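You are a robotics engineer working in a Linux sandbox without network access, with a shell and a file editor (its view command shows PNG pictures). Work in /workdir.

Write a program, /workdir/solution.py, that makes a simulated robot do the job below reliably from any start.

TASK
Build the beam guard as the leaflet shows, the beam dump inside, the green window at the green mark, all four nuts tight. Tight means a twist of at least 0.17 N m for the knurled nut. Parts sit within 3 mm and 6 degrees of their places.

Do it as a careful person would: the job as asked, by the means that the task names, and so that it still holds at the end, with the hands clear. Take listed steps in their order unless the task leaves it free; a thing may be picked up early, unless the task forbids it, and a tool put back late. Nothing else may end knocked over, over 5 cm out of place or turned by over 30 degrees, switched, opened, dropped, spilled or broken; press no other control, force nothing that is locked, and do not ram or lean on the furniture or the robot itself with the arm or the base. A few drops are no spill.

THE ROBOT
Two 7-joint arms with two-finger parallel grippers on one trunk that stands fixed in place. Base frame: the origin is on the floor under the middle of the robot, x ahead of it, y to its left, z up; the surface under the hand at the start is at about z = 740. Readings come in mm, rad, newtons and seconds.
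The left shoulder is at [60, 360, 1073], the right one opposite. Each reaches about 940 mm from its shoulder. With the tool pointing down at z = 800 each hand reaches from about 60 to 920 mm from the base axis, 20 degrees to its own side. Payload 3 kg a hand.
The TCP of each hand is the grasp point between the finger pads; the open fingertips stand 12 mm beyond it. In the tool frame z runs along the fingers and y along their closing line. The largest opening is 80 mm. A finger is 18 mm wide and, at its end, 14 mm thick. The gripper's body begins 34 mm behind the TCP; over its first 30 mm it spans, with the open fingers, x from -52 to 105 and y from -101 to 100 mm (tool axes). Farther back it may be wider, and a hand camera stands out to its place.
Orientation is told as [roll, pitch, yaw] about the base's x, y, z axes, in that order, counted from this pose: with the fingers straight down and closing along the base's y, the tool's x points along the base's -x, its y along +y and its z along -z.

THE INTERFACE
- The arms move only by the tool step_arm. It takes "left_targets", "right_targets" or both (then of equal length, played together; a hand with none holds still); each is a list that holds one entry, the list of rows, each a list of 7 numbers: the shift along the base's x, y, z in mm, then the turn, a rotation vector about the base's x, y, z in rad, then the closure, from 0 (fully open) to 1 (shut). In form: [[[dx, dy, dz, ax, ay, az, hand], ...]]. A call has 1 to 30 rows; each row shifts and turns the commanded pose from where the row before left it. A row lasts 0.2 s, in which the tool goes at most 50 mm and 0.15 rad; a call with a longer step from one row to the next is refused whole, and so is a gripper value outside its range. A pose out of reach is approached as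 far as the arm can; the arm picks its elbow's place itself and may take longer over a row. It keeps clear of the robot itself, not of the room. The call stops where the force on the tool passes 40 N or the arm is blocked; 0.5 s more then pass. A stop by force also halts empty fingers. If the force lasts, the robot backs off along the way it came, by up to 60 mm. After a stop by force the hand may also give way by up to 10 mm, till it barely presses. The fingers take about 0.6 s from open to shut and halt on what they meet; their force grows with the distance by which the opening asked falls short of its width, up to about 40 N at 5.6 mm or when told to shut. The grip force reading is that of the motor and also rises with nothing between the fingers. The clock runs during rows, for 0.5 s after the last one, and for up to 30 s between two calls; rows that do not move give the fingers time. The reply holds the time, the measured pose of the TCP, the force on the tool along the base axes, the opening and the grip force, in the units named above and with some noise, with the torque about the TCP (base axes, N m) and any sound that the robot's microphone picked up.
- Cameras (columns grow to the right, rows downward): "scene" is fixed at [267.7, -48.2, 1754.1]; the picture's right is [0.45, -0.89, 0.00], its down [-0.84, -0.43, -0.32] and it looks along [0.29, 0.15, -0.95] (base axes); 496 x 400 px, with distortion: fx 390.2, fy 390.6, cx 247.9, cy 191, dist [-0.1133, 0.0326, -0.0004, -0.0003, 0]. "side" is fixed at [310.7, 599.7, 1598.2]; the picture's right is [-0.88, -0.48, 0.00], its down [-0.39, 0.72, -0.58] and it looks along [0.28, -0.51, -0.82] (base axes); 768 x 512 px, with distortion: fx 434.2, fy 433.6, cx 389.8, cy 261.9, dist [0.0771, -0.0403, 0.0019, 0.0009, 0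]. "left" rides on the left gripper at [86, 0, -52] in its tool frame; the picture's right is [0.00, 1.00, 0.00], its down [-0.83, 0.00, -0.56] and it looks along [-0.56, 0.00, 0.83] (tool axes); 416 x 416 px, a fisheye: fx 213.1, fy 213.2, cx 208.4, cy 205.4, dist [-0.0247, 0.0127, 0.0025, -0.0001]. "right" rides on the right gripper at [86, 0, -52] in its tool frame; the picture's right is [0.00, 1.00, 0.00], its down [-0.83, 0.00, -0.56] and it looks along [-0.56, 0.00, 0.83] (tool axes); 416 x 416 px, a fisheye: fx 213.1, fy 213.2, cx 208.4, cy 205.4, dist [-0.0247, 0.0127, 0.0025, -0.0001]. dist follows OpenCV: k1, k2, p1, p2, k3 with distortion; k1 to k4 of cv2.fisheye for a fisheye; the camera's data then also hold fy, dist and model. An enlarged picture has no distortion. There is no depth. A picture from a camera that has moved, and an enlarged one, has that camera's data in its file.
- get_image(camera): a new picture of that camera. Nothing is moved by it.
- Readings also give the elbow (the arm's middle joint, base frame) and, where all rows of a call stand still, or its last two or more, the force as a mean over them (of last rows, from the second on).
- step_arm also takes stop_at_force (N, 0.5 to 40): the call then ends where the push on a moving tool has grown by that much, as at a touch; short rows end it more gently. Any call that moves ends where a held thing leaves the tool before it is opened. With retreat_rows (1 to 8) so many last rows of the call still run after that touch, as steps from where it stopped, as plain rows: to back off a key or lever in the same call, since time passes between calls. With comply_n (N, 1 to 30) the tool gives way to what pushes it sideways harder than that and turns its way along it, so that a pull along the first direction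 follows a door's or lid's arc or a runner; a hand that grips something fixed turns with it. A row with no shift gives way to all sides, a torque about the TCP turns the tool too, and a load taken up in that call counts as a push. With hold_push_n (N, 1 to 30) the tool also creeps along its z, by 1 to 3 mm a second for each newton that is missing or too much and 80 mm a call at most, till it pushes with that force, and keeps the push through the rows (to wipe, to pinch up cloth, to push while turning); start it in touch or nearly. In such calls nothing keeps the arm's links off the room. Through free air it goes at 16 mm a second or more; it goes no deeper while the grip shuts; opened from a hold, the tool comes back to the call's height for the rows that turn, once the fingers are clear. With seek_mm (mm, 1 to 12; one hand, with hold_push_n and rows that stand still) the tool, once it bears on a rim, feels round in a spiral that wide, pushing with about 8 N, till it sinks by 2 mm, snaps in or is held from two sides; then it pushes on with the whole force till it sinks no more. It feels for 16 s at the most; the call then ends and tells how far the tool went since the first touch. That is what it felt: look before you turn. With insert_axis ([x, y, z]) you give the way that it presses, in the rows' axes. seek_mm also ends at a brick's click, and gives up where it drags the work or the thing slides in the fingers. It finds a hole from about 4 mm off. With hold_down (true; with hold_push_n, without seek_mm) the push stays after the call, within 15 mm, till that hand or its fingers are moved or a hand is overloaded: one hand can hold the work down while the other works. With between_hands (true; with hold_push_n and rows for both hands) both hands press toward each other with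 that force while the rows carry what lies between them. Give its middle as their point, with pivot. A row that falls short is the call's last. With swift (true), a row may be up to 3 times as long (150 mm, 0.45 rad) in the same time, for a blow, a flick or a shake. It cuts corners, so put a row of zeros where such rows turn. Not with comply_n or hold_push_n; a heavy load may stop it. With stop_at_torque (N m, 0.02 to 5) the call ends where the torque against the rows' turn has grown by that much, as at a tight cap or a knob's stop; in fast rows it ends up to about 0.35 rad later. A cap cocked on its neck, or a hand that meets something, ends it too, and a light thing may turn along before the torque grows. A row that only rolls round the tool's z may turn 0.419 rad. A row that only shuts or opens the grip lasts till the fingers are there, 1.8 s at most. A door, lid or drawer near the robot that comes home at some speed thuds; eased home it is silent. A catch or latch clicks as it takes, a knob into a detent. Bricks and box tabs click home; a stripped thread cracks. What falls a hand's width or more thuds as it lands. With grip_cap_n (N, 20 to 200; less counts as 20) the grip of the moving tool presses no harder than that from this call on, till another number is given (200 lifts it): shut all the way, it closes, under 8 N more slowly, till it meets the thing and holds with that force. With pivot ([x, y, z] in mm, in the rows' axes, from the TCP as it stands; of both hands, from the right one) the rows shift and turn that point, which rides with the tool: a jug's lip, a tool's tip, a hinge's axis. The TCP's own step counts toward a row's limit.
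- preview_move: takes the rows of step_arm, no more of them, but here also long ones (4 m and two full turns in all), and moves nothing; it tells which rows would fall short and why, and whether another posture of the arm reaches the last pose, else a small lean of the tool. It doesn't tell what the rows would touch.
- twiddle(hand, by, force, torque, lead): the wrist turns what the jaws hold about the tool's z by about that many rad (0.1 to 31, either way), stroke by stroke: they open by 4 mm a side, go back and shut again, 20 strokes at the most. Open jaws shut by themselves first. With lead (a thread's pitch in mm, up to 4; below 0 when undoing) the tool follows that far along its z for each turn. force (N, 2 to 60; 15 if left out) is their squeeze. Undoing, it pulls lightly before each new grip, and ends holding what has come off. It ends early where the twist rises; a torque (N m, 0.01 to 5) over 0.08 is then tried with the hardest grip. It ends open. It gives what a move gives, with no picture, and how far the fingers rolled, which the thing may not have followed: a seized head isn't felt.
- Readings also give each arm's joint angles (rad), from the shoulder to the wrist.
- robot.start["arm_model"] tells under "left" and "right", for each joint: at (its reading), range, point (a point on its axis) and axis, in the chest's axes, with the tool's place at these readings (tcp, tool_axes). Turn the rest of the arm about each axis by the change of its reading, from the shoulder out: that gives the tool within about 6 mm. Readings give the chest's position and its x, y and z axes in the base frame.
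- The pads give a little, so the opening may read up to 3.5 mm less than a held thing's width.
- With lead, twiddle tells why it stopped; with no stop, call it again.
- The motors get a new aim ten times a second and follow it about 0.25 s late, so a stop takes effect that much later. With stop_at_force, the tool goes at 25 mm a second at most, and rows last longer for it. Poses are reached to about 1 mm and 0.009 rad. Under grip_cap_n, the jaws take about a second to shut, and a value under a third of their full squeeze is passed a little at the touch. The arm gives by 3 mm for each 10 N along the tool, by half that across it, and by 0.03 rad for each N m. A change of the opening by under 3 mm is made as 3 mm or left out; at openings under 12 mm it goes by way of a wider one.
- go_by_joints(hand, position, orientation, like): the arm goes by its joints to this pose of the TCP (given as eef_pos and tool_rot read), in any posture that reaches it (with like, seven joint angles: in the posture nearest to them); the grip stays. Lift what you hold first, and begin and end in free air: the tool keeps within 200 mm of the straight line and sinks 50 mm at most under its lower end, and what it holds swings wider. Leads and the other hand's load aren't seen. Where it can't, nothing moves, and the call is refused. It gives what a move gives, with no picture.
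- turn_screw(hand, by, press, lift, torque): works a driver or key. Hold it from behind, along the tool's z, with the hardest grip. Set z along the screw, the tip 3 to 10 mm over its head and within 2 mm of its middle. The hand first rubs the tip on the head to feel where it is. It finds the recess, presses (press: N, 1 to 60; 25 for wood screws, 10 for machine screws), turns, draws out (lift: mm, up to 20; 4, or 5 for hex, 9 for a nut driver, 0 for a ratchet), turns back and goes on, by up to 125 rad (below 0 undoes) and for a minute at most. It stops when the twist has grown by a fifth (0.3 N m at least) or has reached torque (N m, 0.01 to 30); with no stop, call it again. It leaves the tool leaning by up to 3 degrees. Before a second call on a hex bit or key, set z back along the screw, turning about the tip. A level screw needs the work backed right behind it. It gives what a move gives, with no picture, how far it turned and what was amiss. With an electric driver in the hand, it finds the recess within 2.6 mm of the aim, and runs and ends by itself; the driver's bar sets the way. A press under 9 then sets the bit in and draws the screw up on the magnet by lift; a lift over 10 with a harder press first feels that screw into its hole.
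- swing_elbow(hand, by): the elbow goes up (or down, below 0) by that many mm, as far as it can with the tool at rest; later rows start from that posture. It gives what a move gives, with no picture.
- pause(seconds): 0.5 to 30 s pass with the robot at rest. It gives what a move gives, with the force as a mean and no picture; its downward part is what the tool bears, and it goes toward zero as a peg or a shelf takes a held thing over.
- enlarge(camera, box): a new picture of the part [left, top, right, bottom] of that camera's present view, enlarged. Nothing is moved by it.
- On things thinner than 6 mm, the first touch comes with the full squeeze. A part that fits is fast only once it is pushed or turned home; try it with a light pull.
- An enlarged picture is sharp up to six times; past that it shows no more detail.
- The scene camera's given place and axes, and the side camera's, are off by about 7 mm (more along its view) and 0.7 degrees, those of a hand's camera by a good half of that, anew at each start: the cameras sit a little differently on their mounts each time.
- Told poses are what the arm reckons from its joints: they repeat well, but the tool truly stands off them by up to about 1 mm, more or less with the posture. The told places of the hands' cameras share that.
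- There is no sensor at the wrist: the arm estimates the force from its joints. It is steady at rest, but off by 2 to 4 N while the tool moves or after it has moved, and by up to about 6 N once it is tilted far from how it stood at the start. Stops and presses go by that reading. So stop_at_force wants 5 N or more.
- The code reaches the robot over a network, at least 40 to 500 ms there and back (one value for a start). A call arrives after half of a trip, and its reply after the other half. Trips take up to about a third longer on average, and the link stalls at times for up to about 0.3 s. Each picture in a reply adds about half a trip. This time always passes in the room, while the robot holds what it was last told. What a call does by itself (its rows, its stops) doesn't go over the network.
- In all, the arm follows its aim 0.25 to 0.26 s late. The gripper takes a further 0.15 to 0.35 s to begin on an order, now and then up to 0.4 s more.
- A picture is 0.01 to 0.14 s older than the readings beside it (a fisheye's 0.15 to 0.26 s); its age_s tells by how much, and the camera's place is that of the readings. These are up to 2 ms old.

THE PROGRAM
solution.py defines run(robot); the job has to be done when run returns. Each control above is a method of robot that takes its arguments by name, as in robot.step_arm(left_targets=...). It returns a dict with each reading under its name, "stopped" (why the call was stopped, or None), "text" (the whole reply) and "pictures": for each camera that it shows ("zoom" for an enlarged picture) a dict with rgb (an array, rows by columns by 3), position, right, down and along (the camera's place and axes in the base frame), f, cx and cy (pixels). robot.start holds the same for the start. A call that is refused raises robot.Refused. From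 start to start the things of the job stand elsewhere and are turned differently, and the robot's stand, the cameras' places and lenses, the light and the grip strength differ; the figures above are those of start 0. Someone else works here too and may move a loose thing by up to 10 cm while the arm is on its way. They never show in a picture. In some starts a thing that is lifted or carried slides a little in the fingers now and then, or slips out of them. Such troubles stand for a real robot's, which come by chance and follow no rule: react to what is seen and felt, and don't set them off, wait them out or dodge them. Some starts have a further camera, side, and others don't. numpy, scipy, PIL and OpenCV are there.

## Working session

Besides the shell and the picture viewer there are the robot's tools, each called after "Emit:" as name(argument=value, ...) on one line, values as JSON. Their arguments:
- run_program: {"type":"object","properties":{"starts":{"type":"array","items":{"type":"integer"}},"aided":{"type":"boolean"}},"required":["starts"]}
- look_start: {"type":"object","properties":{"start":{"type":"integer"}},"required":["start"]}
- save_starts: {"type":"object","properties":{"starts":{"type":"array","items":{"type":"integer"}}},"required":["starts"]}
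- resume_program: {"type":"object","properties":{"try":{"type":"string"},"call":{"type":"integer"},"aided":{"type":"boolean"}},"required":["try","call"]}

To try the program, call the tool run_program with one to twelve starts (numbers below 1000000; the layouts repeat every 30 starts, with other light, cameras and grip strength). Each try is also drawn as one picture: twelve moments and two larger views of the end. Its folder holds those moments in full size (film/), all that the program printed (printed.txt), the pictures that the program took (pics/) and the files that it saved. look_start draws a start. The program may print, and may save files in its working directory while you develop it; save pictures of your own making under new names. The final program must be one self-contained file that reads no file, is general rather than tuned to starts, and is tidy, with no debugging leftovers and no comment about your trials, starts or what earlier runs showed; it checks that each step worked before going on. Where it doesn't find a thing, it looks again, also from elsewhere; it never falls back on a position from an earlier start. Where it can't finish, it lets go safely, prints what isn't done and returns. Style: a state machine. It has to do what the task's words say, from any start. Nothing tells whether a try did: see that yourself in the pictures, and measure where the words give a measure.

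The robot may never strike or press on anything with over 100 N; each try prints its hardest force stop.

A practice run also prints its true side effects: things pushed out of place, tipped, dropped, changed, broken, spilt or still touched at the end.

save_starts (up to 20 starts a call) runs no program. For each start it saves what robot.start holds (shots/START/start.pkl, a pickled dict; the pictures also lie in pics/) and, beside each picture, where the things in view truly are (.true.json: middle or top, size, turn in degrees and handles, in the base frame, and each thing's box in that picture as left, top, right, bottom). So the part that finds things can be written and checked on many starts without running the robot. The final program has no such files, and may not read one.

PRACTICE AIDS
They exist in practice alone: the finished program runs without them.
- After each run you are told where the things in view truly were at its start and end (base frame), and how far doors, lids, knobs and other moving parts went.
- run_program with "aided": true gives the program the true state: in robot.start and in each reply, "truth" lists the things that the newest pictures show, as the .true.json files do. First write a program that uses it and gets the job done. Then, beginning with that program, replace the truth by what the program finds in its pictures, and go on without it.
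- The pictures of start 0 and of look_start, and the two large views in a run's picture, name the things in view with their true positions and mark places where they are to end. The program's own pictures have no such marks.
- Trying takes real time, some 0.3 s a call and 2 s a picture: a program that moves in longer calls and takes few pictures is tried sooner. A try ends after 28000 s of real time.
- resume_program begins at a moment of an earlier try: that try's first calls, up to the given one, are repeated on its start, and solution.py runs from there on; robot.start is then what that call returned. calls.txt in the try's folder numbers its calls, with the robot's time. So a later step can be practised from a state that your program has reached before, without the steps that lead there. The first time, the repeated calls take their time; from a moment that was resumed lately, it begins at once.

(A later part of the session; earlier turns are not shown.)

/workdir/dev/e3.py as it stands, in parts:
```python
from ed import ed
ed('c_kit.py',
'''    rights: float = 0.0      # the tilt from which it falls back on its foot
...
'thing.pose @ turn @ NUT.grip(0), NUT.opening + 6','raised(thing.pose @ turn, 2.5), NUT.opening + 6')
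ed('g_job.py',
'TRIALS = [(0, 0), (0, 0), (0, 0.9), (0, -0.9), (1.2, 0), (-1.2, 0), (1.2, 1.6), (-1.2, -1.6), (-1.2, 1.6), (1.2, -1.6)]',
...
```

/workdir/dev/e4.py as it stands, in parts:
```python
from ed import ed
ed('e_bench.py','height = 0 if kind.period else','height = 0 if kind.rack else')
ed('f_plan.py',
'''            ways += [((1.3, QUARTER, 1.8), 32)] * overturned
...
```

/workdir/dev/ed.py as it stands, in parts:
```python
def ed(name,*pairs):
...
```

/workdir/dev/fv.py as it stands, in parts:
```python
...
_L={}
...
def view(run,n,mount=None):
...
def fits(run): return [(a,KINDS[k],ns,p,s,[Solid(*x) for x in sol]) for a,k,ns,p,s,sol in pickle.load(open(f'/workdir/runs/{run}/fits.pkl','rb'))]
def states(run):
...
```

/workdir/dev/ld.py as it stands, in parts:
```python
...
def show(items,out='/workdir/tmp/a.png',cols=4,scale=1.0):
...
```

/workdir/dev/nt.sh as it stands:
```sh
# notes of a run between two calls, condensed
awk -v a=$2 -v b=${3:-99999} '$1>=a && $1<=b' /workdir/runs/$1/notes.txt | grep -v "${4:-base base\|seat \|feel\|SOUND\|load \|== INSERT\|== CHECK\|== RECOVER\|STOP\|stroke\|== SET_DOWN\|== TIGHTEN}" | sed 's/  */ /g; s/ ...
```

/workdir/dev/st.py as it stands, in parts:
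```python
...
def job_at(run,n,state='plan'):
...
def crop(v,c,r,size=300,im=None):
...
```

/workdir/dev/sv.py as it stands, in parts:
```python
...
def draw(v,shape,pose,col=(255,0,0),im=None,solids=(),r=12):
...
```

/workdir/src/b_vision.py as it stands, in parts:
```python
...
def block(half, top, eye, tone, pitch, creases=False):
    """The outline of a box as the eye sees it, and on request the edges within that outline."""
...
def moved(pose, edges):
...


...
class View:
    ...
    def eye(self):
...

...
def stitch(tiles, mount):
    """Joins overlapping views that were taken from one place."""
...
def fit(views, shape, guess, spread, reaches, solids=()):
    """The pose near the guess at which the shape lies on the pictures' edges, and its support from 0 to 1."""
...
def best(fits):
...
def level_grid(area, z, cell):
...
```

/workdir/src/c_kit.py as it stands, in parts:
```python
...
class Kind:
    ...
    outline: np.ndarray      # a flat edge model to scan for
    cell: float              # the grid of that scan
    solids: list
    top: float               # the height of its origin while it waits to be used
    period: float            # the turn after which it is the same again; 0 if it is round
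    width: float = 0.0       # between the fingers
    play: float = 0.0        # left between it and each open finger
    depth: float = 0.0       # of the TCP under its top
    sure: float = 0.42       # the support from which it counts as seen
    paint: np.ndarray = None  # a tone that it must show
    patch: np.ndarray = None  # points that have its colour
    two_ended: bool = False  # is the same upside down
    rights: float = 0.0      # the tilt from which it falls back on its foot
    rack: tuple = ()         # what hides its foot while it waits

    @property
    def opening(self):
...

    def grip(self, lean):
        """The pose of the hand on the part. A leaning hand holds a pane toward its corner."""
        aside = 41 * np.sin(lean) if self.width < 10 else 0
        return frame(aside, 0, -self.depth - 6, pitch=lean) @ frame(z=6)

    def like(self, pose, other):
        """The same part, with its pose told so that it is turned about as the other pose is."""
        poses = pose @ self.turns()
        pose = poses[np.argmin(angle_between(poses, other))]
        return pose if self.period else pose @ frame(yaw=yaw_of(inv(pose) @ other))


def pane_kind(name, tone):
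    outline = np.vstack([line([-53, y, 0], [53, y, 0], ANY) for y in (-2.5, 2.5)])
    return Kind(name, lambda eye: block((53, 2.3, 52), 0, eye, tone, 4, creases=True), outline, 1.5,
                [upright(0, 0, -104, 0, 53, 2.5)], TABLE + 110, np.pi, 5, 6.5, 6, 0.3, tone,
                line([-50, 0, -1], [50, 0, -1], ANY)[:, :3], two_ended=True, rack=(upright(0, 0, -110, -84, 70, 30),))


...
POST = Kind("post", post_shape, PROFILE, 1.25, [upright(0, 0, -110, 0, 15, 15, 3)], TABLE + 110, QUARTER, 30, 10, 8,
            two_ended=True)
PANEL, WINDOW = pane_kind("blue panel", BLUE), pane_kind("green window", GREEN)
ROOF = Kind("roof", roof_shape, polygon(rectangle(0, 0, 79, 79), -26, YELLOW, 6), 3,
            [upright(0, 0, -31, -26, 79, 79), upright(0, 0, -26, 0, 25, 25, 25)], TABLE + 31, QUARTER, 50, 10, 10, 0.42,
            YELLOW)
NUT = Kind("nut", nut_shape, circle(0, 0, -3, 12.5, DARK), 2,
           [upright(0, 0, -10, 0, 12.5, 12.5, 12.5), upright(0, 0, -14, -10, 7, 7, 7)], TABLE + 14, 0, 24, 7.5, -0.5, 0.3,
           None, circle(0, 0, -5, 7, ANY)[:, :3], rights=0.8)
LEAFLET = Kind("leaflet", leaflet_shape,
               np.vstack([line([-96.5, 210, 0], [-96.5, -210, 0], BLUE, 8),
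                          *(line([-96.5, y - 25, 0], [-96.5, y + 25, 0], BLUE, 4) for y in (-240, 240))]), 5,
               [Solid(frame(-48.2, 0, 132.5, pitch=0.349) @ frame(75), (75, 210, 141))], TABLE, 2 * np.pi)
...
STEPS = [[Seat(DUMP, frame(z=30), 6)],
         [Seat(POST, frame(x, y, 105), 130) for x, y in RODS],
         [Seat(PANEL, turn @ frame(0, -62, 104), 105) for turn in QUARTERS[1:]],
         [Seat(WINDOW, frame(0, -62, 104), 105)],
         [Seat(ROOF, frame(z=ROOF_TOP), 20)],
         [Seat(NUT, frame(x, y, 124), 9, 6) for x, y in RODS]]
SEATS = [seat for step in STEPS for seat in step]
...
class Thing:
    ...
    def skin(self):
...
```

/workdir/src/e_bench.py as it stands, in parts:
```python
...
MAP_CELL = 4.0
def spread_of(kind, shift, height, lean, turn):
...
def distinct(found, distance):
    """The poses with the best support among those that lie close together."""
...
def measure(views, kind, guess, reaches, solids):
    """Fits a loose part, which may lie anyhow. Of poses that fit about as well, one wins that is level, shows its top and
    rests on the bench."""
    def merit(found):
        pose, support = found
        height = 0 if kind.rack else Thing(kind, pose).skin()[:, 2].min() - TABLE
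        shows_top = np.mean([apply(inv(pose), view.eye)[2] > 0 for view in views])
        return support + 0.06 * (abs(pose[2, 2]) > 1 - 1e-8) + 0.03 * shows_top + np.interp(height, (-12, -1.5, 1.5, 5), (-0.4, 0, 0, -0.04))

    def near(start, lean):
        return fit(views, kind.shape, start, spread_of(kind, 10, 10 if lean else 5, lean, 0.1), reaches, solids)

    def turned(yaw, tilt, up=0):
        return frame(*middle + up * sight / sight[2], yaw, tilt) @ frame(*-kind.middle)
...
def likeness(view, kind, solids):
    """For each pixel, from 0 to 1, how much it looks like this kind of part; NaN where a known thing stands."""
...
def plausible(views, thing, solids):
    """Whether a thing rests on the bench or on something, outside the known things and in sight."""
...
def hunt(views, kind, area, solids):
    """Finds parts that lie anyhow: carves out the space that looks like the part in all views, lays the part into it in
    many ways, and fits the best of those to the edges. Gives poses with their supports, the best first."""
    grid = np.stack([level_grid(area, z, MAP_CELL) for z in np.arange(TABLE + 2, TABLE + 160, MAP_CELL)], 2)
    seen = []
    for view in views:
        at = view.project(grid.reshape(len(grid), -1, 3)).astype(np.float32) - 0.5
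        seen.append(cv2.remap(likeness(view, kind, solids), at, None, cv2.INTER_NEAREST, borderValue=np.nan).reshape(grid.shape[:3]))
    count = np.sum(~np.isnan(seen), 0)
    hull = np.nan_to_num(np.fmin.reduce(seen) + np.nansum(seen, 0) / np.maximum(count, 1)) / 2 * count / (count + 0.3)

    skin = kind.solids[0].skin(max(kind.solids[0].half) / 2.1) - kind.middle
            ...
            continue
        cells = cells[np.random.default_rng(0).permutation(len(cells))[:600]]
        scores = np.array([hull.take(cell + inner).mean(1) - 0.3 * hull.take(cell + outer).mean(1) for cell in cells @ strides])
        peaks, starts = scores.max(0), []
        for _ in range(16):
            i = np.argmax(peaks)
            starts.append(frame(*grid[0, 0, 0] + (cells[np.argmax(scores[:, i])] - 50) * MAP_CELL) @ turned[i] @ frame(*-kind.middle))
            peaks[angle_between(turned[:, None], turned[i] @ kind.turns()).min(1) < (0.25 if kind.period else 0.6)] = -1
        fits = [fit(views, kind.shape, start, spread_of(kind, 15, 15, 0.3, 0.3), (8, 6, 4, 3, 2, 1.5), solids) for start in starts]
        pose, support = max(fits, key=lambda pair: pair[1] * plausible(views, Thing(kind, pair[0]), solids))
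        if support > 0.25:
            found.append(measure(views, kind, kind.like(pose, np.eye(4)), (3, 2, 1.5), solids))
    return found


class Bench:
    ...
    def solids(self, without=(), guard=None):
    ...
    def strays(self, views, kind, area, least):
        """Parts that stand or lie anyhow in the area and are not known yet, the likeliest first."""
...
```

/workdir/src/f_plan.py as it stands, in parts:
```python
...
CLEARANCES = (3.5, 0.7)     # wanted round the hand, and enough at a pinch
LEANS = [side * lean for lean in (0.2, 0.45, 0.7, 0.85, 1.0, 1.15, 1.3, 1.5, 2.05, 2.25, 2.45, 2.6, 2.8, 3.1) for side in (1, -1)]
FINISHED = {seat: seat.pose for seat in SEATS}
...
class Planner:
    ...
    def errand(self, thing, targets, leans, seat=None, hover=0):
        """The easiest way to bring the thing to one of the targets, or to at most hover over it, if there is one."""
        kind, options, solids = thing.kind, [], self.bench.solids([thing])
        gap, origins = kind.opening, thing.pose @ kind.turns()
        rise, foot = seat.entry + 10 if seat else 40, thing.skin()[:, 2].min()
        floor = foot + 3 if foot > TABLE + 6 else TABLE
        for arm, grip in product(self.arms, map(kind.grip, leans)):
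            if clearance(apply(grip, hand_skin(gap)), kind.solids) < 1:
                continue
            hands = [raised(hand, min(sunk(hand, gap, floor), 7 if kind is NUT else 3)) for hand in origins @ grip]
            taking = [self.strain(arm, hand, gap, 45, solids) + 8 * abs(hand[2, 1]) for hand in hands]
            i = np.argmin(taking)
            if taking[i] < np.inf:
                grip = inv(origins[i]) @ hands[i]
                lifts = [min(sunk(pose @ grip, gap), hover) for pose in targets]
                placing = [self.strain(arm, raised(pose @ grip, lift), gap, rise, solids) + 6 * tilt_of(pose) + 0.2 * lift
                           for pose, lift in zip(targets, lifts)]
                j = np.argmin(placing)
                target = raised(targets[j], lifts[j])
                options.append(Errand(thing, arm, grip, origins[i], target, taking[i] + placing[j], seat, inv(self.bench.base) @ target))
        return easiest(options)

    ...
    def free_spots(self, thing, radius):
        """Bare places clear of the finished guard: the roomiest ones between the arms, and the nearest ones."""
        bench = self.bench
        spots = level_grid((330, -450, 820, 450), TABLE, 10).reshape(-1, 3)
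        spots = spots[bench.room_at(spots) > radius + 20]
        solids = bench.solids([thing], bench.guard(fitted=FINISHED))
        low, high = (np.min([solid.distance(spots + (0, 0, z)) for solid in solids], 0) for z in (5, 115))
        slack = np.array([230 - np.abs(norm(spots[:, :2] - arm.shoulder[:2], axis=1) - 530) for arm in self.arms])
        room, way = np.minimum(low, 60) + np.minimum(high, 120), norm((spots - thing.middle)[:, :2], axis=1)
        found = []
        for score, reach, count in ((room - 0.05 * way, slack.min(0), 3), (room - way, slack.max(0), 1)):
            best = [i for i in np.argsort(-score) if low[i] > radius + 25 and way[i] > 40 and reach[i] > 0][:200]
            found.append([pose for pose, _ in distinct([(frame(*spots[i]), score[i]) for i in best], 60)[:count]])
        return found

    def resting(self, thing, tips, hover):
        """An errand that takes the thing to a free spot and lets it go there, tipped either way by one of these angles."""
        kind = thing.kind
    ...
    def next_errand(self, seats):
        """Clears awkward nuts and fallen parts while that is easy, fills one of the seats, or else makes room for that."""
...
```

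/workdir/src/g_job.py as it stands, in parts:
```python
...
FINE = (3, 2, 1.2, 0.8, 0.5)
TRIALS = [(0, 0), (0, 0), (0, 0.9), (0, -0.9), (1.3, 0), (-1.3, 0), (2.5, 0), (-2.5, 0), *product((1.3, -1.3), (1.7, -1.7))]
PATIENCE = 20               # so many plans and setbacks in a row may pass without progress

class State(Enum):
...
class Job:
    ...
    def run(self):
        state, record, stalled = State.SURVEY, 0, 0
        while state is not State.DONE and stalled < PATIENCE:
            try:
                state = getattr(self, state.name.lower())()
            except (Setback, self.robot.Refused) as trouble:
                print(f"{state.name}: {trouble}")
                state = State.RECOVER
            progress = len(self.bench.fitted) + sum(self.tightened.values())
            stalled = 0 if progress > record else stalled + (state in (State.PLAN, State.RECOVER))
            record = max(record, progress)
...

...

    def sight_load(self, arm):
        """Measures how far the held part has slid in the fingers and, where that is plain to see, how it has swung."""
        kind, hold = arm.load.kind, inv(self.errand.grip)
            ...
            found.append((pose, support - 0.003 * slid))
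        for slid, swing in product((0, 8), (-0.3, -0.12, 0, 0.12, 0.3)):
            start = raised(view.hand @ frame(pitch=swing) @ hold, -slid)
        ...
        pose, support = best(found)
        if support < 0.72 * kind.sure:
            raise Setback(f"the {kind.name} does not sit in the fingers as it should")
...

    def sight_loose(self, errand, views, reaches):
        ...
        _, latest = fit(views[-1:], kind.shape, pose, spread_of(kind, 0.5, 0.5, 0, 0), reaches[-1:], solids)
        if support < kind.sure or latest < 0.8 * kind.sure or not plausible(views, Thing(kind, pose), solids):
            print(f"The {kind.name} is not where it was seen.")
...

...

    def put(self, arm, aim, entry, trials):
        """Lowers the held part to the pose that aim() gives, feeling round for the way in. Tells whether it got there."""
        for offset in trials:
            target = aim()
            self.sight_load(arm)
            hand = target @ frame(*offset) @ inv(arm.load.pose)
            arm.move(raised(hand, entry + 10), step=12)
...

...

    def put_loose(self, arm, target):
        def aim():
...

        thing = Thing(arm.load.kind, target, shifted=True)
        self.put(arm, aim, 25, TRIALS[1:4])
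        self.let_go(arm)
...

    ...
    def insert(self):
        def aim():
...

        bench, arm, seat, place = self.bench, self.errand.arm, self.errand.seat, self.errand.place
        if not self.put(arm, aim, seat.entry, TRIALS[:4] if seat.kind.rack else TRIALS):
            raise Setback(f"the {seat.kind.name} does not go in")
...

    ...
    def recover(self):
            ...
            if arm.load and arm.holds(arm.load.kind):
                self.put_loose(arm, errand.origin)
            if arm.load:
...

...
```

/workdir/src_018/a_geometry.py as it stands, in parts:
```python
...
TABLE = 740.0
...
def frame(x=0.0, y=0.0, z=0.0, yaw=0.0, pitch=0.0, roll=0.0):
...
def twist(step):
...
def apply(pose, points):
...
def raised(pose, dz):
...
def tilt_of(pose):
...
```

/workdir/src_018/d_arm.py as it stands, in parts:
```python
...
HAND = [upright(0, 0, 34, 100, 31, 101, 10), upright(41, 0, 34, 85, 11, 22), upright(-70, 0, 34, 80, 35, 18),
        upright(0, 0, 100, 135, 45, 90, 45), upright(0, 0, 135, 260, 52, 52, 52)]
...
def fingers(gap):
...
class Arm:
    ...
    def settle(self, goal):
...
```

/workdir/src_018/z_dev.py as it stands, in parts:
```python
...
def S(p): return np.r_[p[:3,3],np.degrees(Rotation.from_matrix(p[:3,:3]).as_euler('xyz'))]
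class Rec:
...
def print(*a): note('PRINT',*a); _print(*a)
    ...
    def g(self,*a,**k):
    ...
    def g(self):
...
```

```bash
cd /workdir/runs; for d in 017_* 018_* 019_*; do echo "$d $(date -r $d/solution.py +%H:%M) $(date -r $d/pics/$(ls $d/pics | head -1) +%H:%M) $(date -r $d/log.pkl +%H:%M) $(wc -l < $d/calls.txt)"; done; cd ../dev;  W=170 sh nt.sh 019_start17 385 460 "zzz"
```

```text
017_start0 19:45 00:00 20:10 996
017_start1 19:45 00:00 20:06 911
017_start10 19:45 00:00 20:11 917
017_start13 19:46 00:00 19:58 487
017_start14 19:45 00:00 20:08 935
017_start16 19:46 00:00 19:57 494
017_start19 19:45 00:00 20:02 632
017_start4 19:45 00:00 20:02 752
017_start5 19:46 00:00 19:58 504
017_start6 19:45 00:00 20:07 803
017_start8 19:45 00:00 20:11 1006
017_start9 19:46 00:00 20:12 1000
018_start11 20:56 00:00 21:18 979
018_start12 20:56 00:00 21:27 1464
018_start2 20:56 00:00 21:23 1250
018_start7 20:56 00:00 21:21 1372
019_start15 21:54 00:00 22:22 903
019_start17 21:54 00:00 22:37 1435
019_start18 21:54 00:00 22:02 359
019_start23 21:54 00:00 22:02 335
386 644 seat anel 0.76 [62.71 0.69 102 -0 0 90]
386 644 == PICK green window right [453.13 -318.81 845.36 -0 0 100] -> [483 -118 857 0 0 91] strain 4.1
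391 651 loose ndow 0.68 [450.08 -315.57 846 0 101]
393 655 feel 0.0 [0. -0.3 0 ]
395 656 loose ndow 0.58 [450.38 -315.1 848 0 100]
397 661 feel 0.0 [0.1 -0.7 0 ]
399 664 == INSERT
402 668 base base 0.76 [544.68 -116.45 753 -0 -88]
403 668 load ndow 0.70 [5.17 0.11 6 0 -7 -0]
410 679 feel 101.5 [0.6 3.1 5]
410 679 PRINT The green window stops 99 mm over its place.
414 682 base base 0.64 [544.12 -117.04 753 -0 -88]
415 682 load ndow 0.62 [2.75 0.09 5 -0 19 -0]
422 692 feel 108.8 [0.9 0.6 0]
422 692 PRINT The green window stops 106 mm over its place.
426 695 base base 0.62 [543.96 -116.37 753 -0 -88]
427 695 load ndow 0.59 [-2.98 0.19 -0 -0 21 -0]
434 705 feel 100.2 [0.2 0.2 1 ]
434 705 PRINT The green window stops 97 mm over its place.
438 709 base base 0.67 [544.73 -116.69 753 -0 -88]
439 709 load ndow 0.65 [-1.17 -0.06 1 -0 -0 0]
444 717 feel 93.7 [1.3 1.5 2]
444 717 PRINT The green window stops 91 mm over its place.
444 717 PRINT INSERT: the green window does not go in
444 717 == RECOVER
448 722 load ndow 0.53 [1.53 0.22 3 -0 17 0]
453 732 feel 9.0 [0.6 0.8 0]
459 742 == SURVEY
```

```bash
cd /workdir/dev; python3 fv.py 019_start17:389,391,395,403,415,427,439,448; ls ../runs/019_start17/film | head -20
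```

```text
00_0s.png
01_62s.png
02_141s.png
03_222s.png
04_362s.png
05_563s.png
06_857s.png
07_1099s.png
08_1354s.png
09_1677s.png
10_2063s.png
11_2510s.png
```

View /workdir/tmp/a.png

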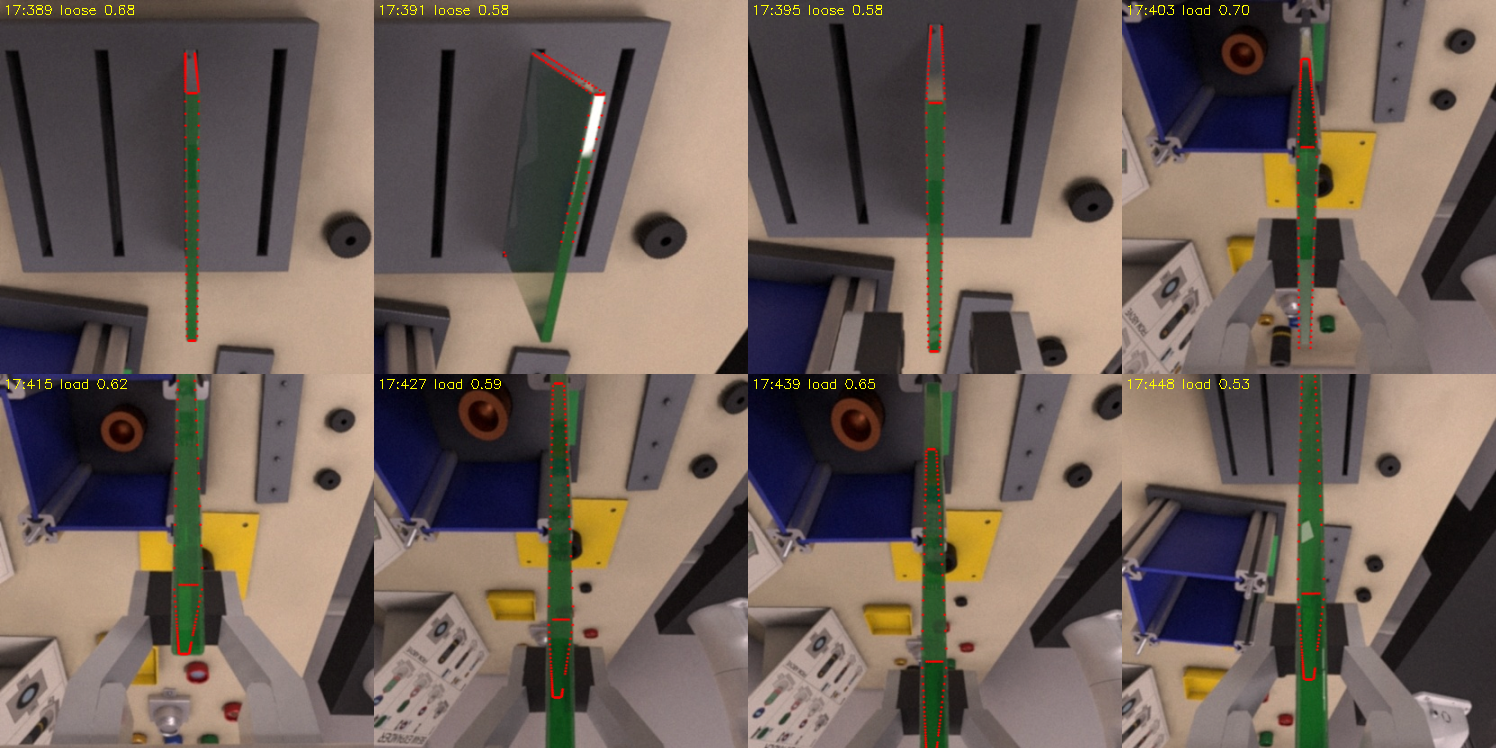

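```bash
cd /workdir/dev; cat > t34.py <<'E'
from st import *
run='019_start17'; L=LOG(run)
for n in list(range(396,416)):
    tag,name,k,e=L[n-1]
    if name=='step_arm': print(n,e['right_eef_pos'],np.degrees(e['right_tool_rot']).round(1),e['right_ft_force'],e['right_wrist_torque'],e['right_finger_gap'],e['right_grasp_force'],(e['stopped'] or '')[:40])
F=fits(run); pre=[f for f in F if 395 in f[2]][0][3]; e=L[398-1][3]; H=frame(*e['right_eef_pos'],*e['right_tool_rot'][::-1])
hold=inv(H)@WINDOW.like(pre,H); print(S(hold)); v=view(run,403); v.screen=[s.moved(v.hand) for s in [HAND[0],*fingers(4)]]; out=[]
for slid in(0,4,8,12):
    p,s=fit([v],WINDOW.shape,raised(v.hand@hold,-slid),(.02,.5,6,.004,.001,.01),FINE); print(S(inv(v.hand)@p),round(s,2)); out.append((str(slid),draw(v,WINDOW.shape,p,r=8)))
b=[f for f in F if 402 in f[2]][0][3]; print(S(b@frame(0,-62,104)))
s=[s for s in states(run) if s['n']==399][0]
for i,p in s['bench']['fitted']: print(SEATS[i].kind.name,S(b@p).round(1))
show(out[:2],cols=2,scale=2)
E
python3 t34.py
```

```text
396 [450.1, -315.7, 867.6] [  0.    0.1 100.8] [0.7, 0.5, 1.7] [0.04, 0.03, 0.18] 17.8 0.0 
397 [450.9, -315.8, 841.8] [  0.    0.  100.9] [0.1, -0.7, 0.0] [0.18, -0.12, 0.23] 17.8 0.0 
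398 [450.8, -315.8, 841.8] [  0.    0.  100.8] [0.0, -0.8, -0.1] [0.18, -0.13, 0.22] 4.4 37.5 
399 [450.7, -315.4, 871.8] [  0.    0.  100.8] [0.9, 0.8, -1.5] [-0.11, 0.07, -0.09] 4.4 37.3 
400 [450.1, -315.6, 994.2] [  0.    0.1 100.9] [-0.1, -0.5, -2.0] [0.26, -0.1, 0.05] 4.4 37.2 
401 [483.6, -118.3, 994.4] [-0.2 -0.1 91.6] [1.6, 1.1, 0.0] [0.06, 0.0, 0.0] 4.8 37.1 
404 [483.0, -123.1, 967.8] [ 0.1  7.7 91.4] [0.5, 2.0, 2.7] [-0.13, 0.05, 0.05] 4.4 36.7 
405 [483.3, -121.6, 966.6] [ 0.   8.3 91.4] [0.0, 4.2, 13.1] [-0.52, 0.01, -0.06] 4.4 36.9 
406 [483.1, -119.8, 964.6] [-0.2  7.7 91.5] [-0.6, 11.9, 22.8] [-0.52, -0.12, -0.06] 4.4 37.0 
407 [483.5, -123.2, 961.3] [ 0.1  7.7 91.7] [0.3, 13.0, 21.8] [-0.45, 0.2, 0.0] 4.8 36.5 
408 [483.4, -118.1, 946.0] [-0.3  7.9 91.8] [0.8, 11.7, 12.7] [-0.34, 0.18, 0.14] 4.4 37.1 stopped in row 9 (right hand): the force
409 [483.7, -117.3, 948.3] [-0.3  7.4 91.8] [0.9, 11.6, 11.4] [0.09, 0.04, 0.22] 4.4 37.6 
410 [484.3, -116.8, 949.9] [-0.3  8.3 91.7] [0.6, 3.1, 5.5] [-0.06, -0.11, -0.12] 4.4 36.6 stopped in row 3 (right hand): the force
411 [484.2, -117.5, 964.0] [-0.2  8.1 91.7] [1.0, 0.4, -0.3] [0.06, 0.04, -0.05] 4.4 36.9 
412 [484.0, -117.9, 993.8] [-0.2  7.9 91.7] [1.0, -0.3, 0.6] [0.13, 0.03, 0.08] 4.4 36.8 
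413 [483.2, -124.2, 993.4] [-0.2  8.  91.7] [0.2, -0.3, 0.0] [0.25, 0.0, 0.18] 4.4 37.2 
[ 0.77  0.29  6.37  0.39  0.46 -0.06]
[ 0.76  0.31  5.68  0.39  0.46 -0.28] 0.31
[ 0.8   0.3   5.62  0.39  0.46 -0.28] 0.31
[ 0.78  0.34 -1.6   0.39  0.46 -0.25] 0.35
[ 0.8   0.43 -3.2   0.39  0.46 -0.21] 0.33
[ 482.7  -117.78  857.51   -0.     -0.    -88.77]
beam dump [ 545.2 -116.   784.5   -0.    -0.   -88.8]
post [481.2 -55.4 858.6  -0.    0.    1.7]
post [605.8 -53.6 857.4  -0.    0.    1.1]
post [ 608.4 -176.9  858.5   -0.     0.     1.2]
post [ 483.9 -179.9  859.2   -0.     0.     1.1]
blue panel [ 606.5 -114.3  857.5    0.     0.    91.1]
blue panel [546.1 -53.8 855.8  -0.    0.    1.1]
blue panel [ 546.7 -179.1  856.2   -0.     0.     1.3]
```

View /workdir/tmp/a.png

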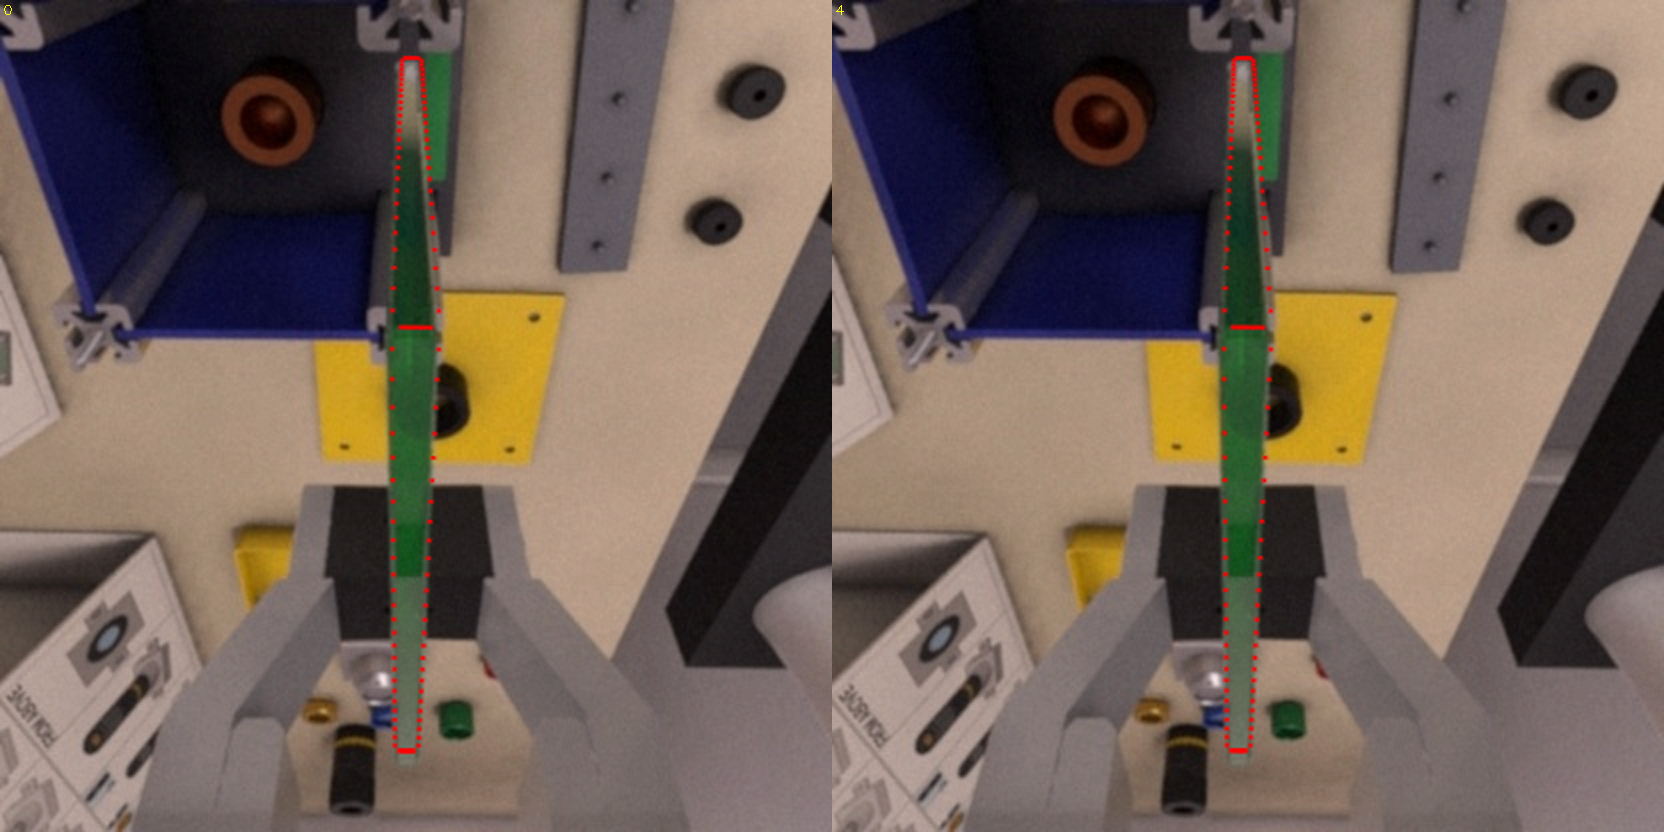

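```bash
cd /workdir/dev; cat > t35.py <<'E'
from st import *
import collections
R=collections.defaultdict(list)
for run in ['019_start17','018_start2','018_start7','018_start11','018_start12']+[f'017_start{n}' for n in (0,1,8,9,10,14)]:
    L=LOG(run); F=fits(run)
    for i,f in enumerate(F):
        if f[0]=='sight_load' and f[1].rack:
            pre=[g for g in F[:i] if g[0] in('sight_loose','sight_load') and g[1] is f[1]][-1]
            if pre[0]!='sight_loose': continue
            n=f[2][0]; side=L[n-1][2]['camera']; m=next(m for m in range(pre[2][-1],n) if L[m-1][1]=='step_arm' and L[m-1][3][side+'_finger_gap']<7); e=L[m-1][3]
            H=frame(*e[side+'_eef_pos'],*e[side+'_tool_rot'][::-1]); hold=inv(H)@f[1].like(pre[3],H); v=view(run,n); v.screen=[s.moved(v.hand) for s in [HAND[0],*fingers(4)]]
            row=[]
            for th in(2.3,2.5,2.65,2.8):
                sh=lambda eye:block((53,th,52),0,eye,f[1].paint,4,creases=True)
                p,s=best((lambda r:(r[0],r[1]-.003*slid))(fit([v],sh,raised(v.hand@hold,-slid),(.02,.5,6,.004,.001,.01),FINE)) for slid in(0,4,8,12))
                R[f[1].name,th].append(s); row.append(f'{S(inv(v.hand)@p)[1]:5.1f} {S(inv(v.hand)@p)[2]-hold[2,3]:5.1f} {s:.2f} |')
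            if f[1] is WINDOW or i%3==0: print(run[4:].ljust(8),f[1].name[:2],*row)
print({k:round(float(np.mean(v)),2) for k,v in R.items()})
E
python3 t35.py
```

```text
start17  gr   0.3  -8.0 0.33 |   0.5  -0.7 0.31 |   0.5  -0.7 0.30 |   0.5  -0.7 0.29 |
start17  gr   0.4  -2.7 0.55 |   0.6   1.6 0.54 |   0.6  -9.9 0.37 |   0.2   1.6 0.31 |
start2   bl  -0.0   0.5 0.83 |  -0.3   0.5 0.66 |  -0.4   0.5 0.70 |  -0.5   0.5 0.55 |
start2   gr  -0.3  -0.2 0.38 |  -0.1  -0.2 0.32 |  -0.1  -0.2 0.33 |  -0.3  -0.2 0.30 |
start7   gr  -0.2  -0.6 0.44 |  -0.3  -0.6 0.49 |  -0.2  -0.6 0.32 |  -0.4  -0.6 0.33 |
start11  bl  -0.0   1.8 0.70 |  -0.2   1.8 0.65 |  -0.3   1.8 0.66 |  -0.4   1.8 0.56 |
start11  bl  -0.2   1.5 0.72 |  -0.4   1.5 0.74 |  -0.5   1.5 0.74 |  -0.7   1.5 0.63 |
start11  bl  -0.1   1.9 0.77 |   0.1  -4.8 0.66 |  -0.2   2.0 0.58 |  -0.2  -4.8 0.53 |
start11  gr   0.4   1.5 0.52 |   0.5  -0.3 0.49 |   0.6  -0.3 0.45 |   0.2   1.5 0.32 |
start12  gr   0.5   0.2 0.37 |   0.5   0.2 0.38 |   0.6   0.2 0.37 |   0.6   0.2 0.27 |
start0   gr   0.4  -1.1 0.38 |   0.1  -1.1 0.32 |   0.1  -1.1 0.37 |   0.1  -1.1 0.40 |
start1   gr  -0.2   0.5 0.49 |  -0.1   1.2 0.52 |  -0.1   0.4 0.43 |  -0.0   0.4 0.40 |
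start8   gr   0.5  -0.1 0.38 |   0.7  -0.1 0.39 |   0.7  -0.1 0.39 |   0.4  -0.1 0.30 |
start9   gr   0.0 -14.7 0.44 |   0.1 -14.7 0.35 |   0.3 -14.7 0.32 |   0.4 -14.7 0.32 |
start10  gr  -0.1   0.0 0.55 |  -0.1  -6.3 0.45 |   0.2   0.0 0.44 |   0.0   0.0 0.44 |
start14  gr   0.0  -1.7 0.27 |  -0.1  -1.7 0.29 |  -0.1  -1.7 0.27 |  -0.2  -1.7 0.24 |
{('blue panel', 2.3): 0.74, ('blue panel', 2.5): 0.68, ('blue panel', 2.65): 0.66, ('blue panel', 2.8): 0.58, ('green window', 2.3): 0.42, ('green window', 2.5): 0.41, ('green window', 2.65): 0.36, ('green window', 2.8): 0.33}
```

```bash
cd /workdir/dev; cat >> st.py <<'E'
def looks(run,kinds=('survey','search')):
    """(state record, four stitched views) of each survey and search"""
    L=LOG(run); out=[]; ST=states(run)
    for s,nx in zip(ST,ST[1:]):
        if s['state'] in kinds:
            ns=[i for i in range(s['n']+1,nx['n']+1) if L[i-1][1]=='enlarge'][:16]
            M=dict(zip(('left','right'),ST[-1]['mounts']))
            if len(ns)==16: out.append((s,nx,lambda ns=ns,M=M:[stitch([view(run,n) for n in ns[i:i+4]],M[L[ns[i]-1][2]['camera']]) for i in range(0,16,4)]))
    return out
def bench_of(s):
    b=Bench(); B=s['bench']; b.base=B['base']; b.fitted={SEATS[i]:p for i,p in B['fitted']}
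    b.loose=[Thing(KINDS[k],p) for k,p in B['loose']]; b.leaflets=[Thing(LEAFLET,p) for p in B['leaflets']]; b.room=np.full((200,300),99.) if B['room'] is None else B['room'].astype(float)
    return b
E
cat > t36.py <<'E'
from st import *
run='019_start15'; c=np.array([716,6,764.]); out=[]
for s,nx,V in looks(run):
    if s['n'] not in (384,445,580,673): continue
    V=V(); b=bench_of(nx); b.loose=[t for t in b.loose if norm(t.middle-c)>40]; sol=b.solids(); t=time.time()
    R=hunt(V,POST,(560,-150,880,170),sol); print(s['n'],s['state'],f'{time.time()-t:.0f}s',*[((apply(p,POST.middle)-c).round(),p[:3,2].round(2),round(float(x),2)) for p,x in R[:3]])
    R=[r for r in R if norm(apply(r[0],POST.middle)-c)<40]
    for v in V[:3]: out+=[(str(s['n']),crop(v,c,100,240,draw(v,POST.shape,R[0][0],r=8,solids=sol) if R else None)),('like',crop(v,c,100,240,np.dstack([(np.nan_to_num(likeness(v,POST,sol),nan=.5)*255).astype(np.uint8)]*3)))]
show(out,cols=6)
E
python3 t36.py
```

```text
384 search 19s (array([-1.,  0.,  1.]), array([-0.91,  0.38,  0.16]), 0.81) (array([ 58., -60., -14.]), array([0.08, 1.  , 0.01]), 0.27)
445 search 19s (array([-0.,  1.,  1.]), array([-0.91,  0.38,  0.15]), 0.83)
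580 search 18s (array([-1., -0.,  1.]), array([-0.91,  0.38,  0.15]), 0.8)
673 search 15s (array([-0.,  0.,  1.]), array([-0.91,  0.38,  0.15]), 0.8) (array([22., -8., -0.]), array([ 0.93, -0.37,  0.04]), 0.33)
```

View /workdir/tmp/a.png

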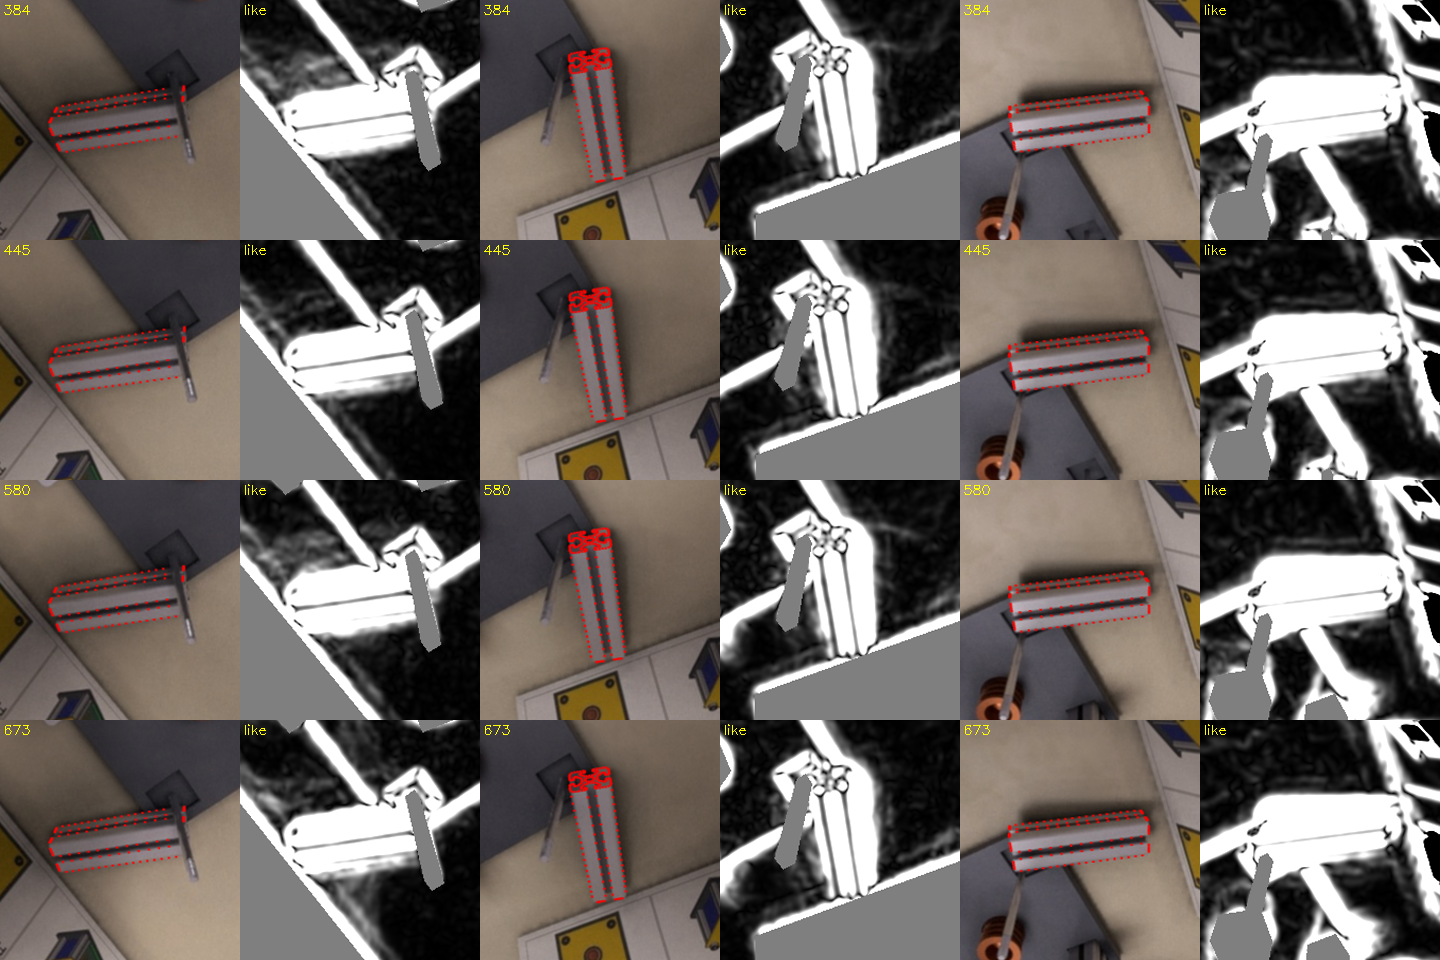

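```bash
cd /workdir/dev; cat > e5.py <<'E'
from ed import ed
ed('c_kit.py',
('    def grip(self, lean):','    def like('),
'''    def grips(self, leans):
        """Poses of the hand on the part. A leaning hand holds a pane toward its corner, and a post anywhere along it."""
        return [frame(41 * np.sin(lean) * bool(self.rack), 0, -self.depth - deeper - 6, pitch=lean) @ frame(z=6)
                for lean in leans for deeper in ((0, 20, 41, 62) if self is POST and 0.8 < abs(lean) < 2.3 else (0,))]

''',
'''    sure: float = 0.42       # the support from which it counts as seen''','''    sure: float = 0.4        # the support from which it counts as seen from afar''',
'5, 6.5, 6, 0.3, tone','5, 6.5, 6, 0.28, tone','50, 10, 10, 0.42,','50, 10, 10, 0.36,','24, 7.5, -0.5, 0.3,','24, 7.5, -0.5, 0.34,')
ed('f_plan.py','product(self.arms, map(kind.grip, leans))','product(self.arms, kind.grips(leans))',
'1.3, 1.5, 2.05,','1.3, 1.5, 1.8, 2.05,')
ed('e_bench.py',
('    def merit(found):','    def near('),
'''    def merit(found):
        pose, support = found
        height = 0 if kind.rack else Thing(kind, pose).skin()[:, 2].min() - TABLE
        evidence = (support - 0.4) * points(pose) / points(found_first)
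        return evidence + 0.06 * (abs(pose[2, 2]) > 1 - 1e-8) + np.interp(height, (-12, -1.5, 1.5, 5), (-0.4, 0, 0, -0.04))

    def points(pose):
        return sum(len(kind.shape(apply(inv(pose), view.eye))) for view in views)

'''.replace('found_first','guess'),
"one wins that is level, shows its top and\n    rests on the bench.","one wins that explains more edges, is\n    level and rests on the bench.",
('        fits = [fit(views, kind.shape, start','    return found'),
'''        found.append(best(map(settle, starts)))
    hops = [frame(*kind.middle) @ twist(sign * hop) @ frame(*-kind.middle) for hop in np.diag((7, 7, 12, 0.15, 0.15, 0.6)) for sign in (1, -1)]
    found = distinct(found, 20)[:3]
    for i, (pose, support) in enumerate(found):
        while 0.2 < support < 0.7 and (hopped := best(settle(pose @ hop) for hop in hops))[1] > support + 0.03:
            pose, support = found[i] = hopped
''',
'    return found\n\n\nclass Bench','    return [measure(views, kind, kind.like(pose, np.eye(4)), (3, 2, 1.5), solids) for pose, support in found if support > 0.25]\n\n\nclass Bench',
'''    grid = np.stack([level_grid(area, z, MAP_CELL)''','''    def settle(start):
        pose, support = fit(views, kind.shape, start, spread_of(kind, 15, 15, 0.3, 0.3), (8, 6, 4, 3, 2, 1.5), solids)
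        return pose, support * plausible(views, Thing(kind, pose), solids)

    grid = np.stack([level_grid(area, z, MAP_CELL)''')
ed('g_job.py',
'PATIENCE = 20               # so many plans and setbacks in a row may pass without progress','PATIENCE = 60               # the effort that may be spent without progress: 1 for a plan, 5 for a survey',
'stalled + (state in (State.PLAN, State.RECOVER))','stalled + {State.PLAN: 1, State.RECOVER: 1, State.SURVEY: 5}.get(state, 0)',
'''    def sight_load(self, arm):
        """Measures how far the held part has slid in the fingers and, where that is plain to see, how it has swung."""''',
'''    def sight_load(self, arm, bumped):
        """Measures how far the held part has slid in the fingers and, if it hangs askew or was bumped, how it has swung."""''',
'''        for slid, swing in product((0, 8), (-0.3, -0.12, 0, 0.12, 0.3)):''','''        for slid, swing in product((0, 8), (-0.3, -0.12, 0, 0.12, 0.3) if bumped or tilt_of(hold) > 0.3 else ()):''',
'if support < 0.72 * kind.sure:','if support < 0.6 * kind.sure:',
'''        for offset in trials:
            target = aim()
            self.sight_load(arm)
''','''        for tried, offset in enumerate(trials):
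            target = aim()
            self.sight_load(arm, bumped or tried > 0)
''',
'def put(self, arm, aim, entry, trials):','def put(self, arm, aim, entry, trials, bumped=False):',
'def put_loose(self, arm, target):','def put_loose(self, arm, target, bumped=False):',
'self.put(arm, aim, 25, TRIALS[1:4])','self.put(arm, aim, 25, TRIALS[1:4], bumped)',
'self.put_loose(arm, errand.origin)','self.put_loose(arm, errand.origin, bumped=True)',
'if support < kind.sure or latest < 0.8 * kind.sure or','if support < kind.sure + 0.14 or latest < kind.sure or',
'TRIALS[:4] if seat.kind.rack','TRIALS[:3] if seat.kind.rack')
E
python3 e5.py; cat > t36.py <<'E'
from st import *
run='019_start15'; c=np.array([716,6,764.]); out=[]
for s,nx,V in looks(run):
    if s['n'] not in (324,384,445,580,673): continue
    V=V(); b=bench_of(nx); b.loose=[t for t in b.loose if norm(t.middle-c)>40]; t=time.time(); x,y,_=apply(s['leads'][0][1],POST.middle)
    R=b.strays(V,POST,(x-220,y-220,x+220,y+220),.3); print(s['n'],s['state'],f'{time.time()-t:.0f}s',*[((r.middle-c).round(),r.pose[:3,2].round(2)) for r in R[:3]],flush=True)
    if s['n']==673:
        j=job_at(run,nx['n']); j.bench.loose=b.loose+R[:1]; j.bench.room=b.room; t=time.time(); j.bench.leaflets=job_at(run,44).bench.leaflets
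        e=j.planner.next_errand([s for s in STEPS[1] if s not in b.fitted]); print(e and (e.strain,S(e.grip),S(e.origin@e.grip),S(e.target)),time.time()-t,[S(l.pose) for l in b.leaflets])
E
cat > t37.py <<'E'
from st import *
for run,ns in(('019_start23',(130,134,266,271)),('019_start17',(651,657,677))):
    for f in fits(run):
        if f[0]=='sight_loose' and f[2][-1] in ns:
            V=[view(run,n) for n in f[2]]; k=f[1]
            for g in (frame(*apply(f[3],k.middle))@frame(*-k.middle),frame(*apply(f[3],k.middle),0,np.pi)@frame(*-k.middle)):
                p,s=measure(V,k,g,(8,5,3,2,1.2),[]); print(run,f[2],apply(p,k.middle).round(1),round(np.degrees(tilt_of(p))),round(s,2))
E
(python3 t36.py & python3 t37.py; wait) 2>&1 | cut -c1-400
```

```text
019_start23 [130] [606.6 193.5 756.9] 0 0.94
019_start23 [130] [606.6 193.5 756.9] 0 0.94
019_start23 [134] [607.5 193.3 757.5] 0 0.95
019_start23 [134] [607.5 193.3 757.5] 0 0.95
019_start23 [264, 266] [526.3   7.6 772.3] 0 0.97
019_start23 [264, 266] [526.3   7.6 772.3] 0 0.97
019_start23 [271] [527.    7.1 771.5] 0 0.9
019_start23 [271] [527.    7.1 771.5] 0 0.9
019_start17 [649, 651] [476.5  20.8 743.7] 180 0.76
019_start17 [649, 651] [476.5  20.8 743.7] 180 0.76
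019_start17 [651, 657] [476.2  20.9 745. ] 180 0.55
019_start17 [651, 657] [476.2  20.9 745. ] 180 0.55
019_start17 [675, 677] [341.1 108.  750.1] 0 0.91
019_start17 [675, 677] [341.1 108.  750.1] 0 0.91
324 search 23s (array([-0.,  0.,  1.]), array([-0.91,  0.38,  0.15])) (array([ -95., -196.,  -10.]), array([ 1.  , -0.01,  0.05]))
384 search 20s (array([-1.,  0.,  1.]), array([-0.91,  0.38,  0.16]))
445 search 23s (array([-0.,  1.,  1.]), array([-0.91,  0.38,  0.15]))
580 search 20s (array([-1., -0.,  1.]), array([-0.91,  0.38,  0.15]))
673 search 20s (array([-0.,  0.,  1.]), array([-0.91,  0.38,  0.15])) (array([ -46., -197.,   -8.]), array([-1.  ,  0.05,  0.04]))
<sys>:0: UserWarning: Gimbal lock detected. Setting third angle to zero since it is not possible to uniquely determine all angles.
(np.float64(19.74533572807148), array([ -5.98,  -0.  , -75.58,  -0.  , -85.94,   0.  ]), array([697.77,  14.16, 773.84,  -3.81,  12.81, -22.68]), array([592.37, 102.5 , 758.  , 150.  ,  90.  ,   0.  ])) 1.073899269104004 [array([897.29,  68.77, 739.99,   0.  ,   0.  ,  -5.68]), array([892.89, 562.27, 740.09,  -0.  ,   0.  ,  -2.04])]
```

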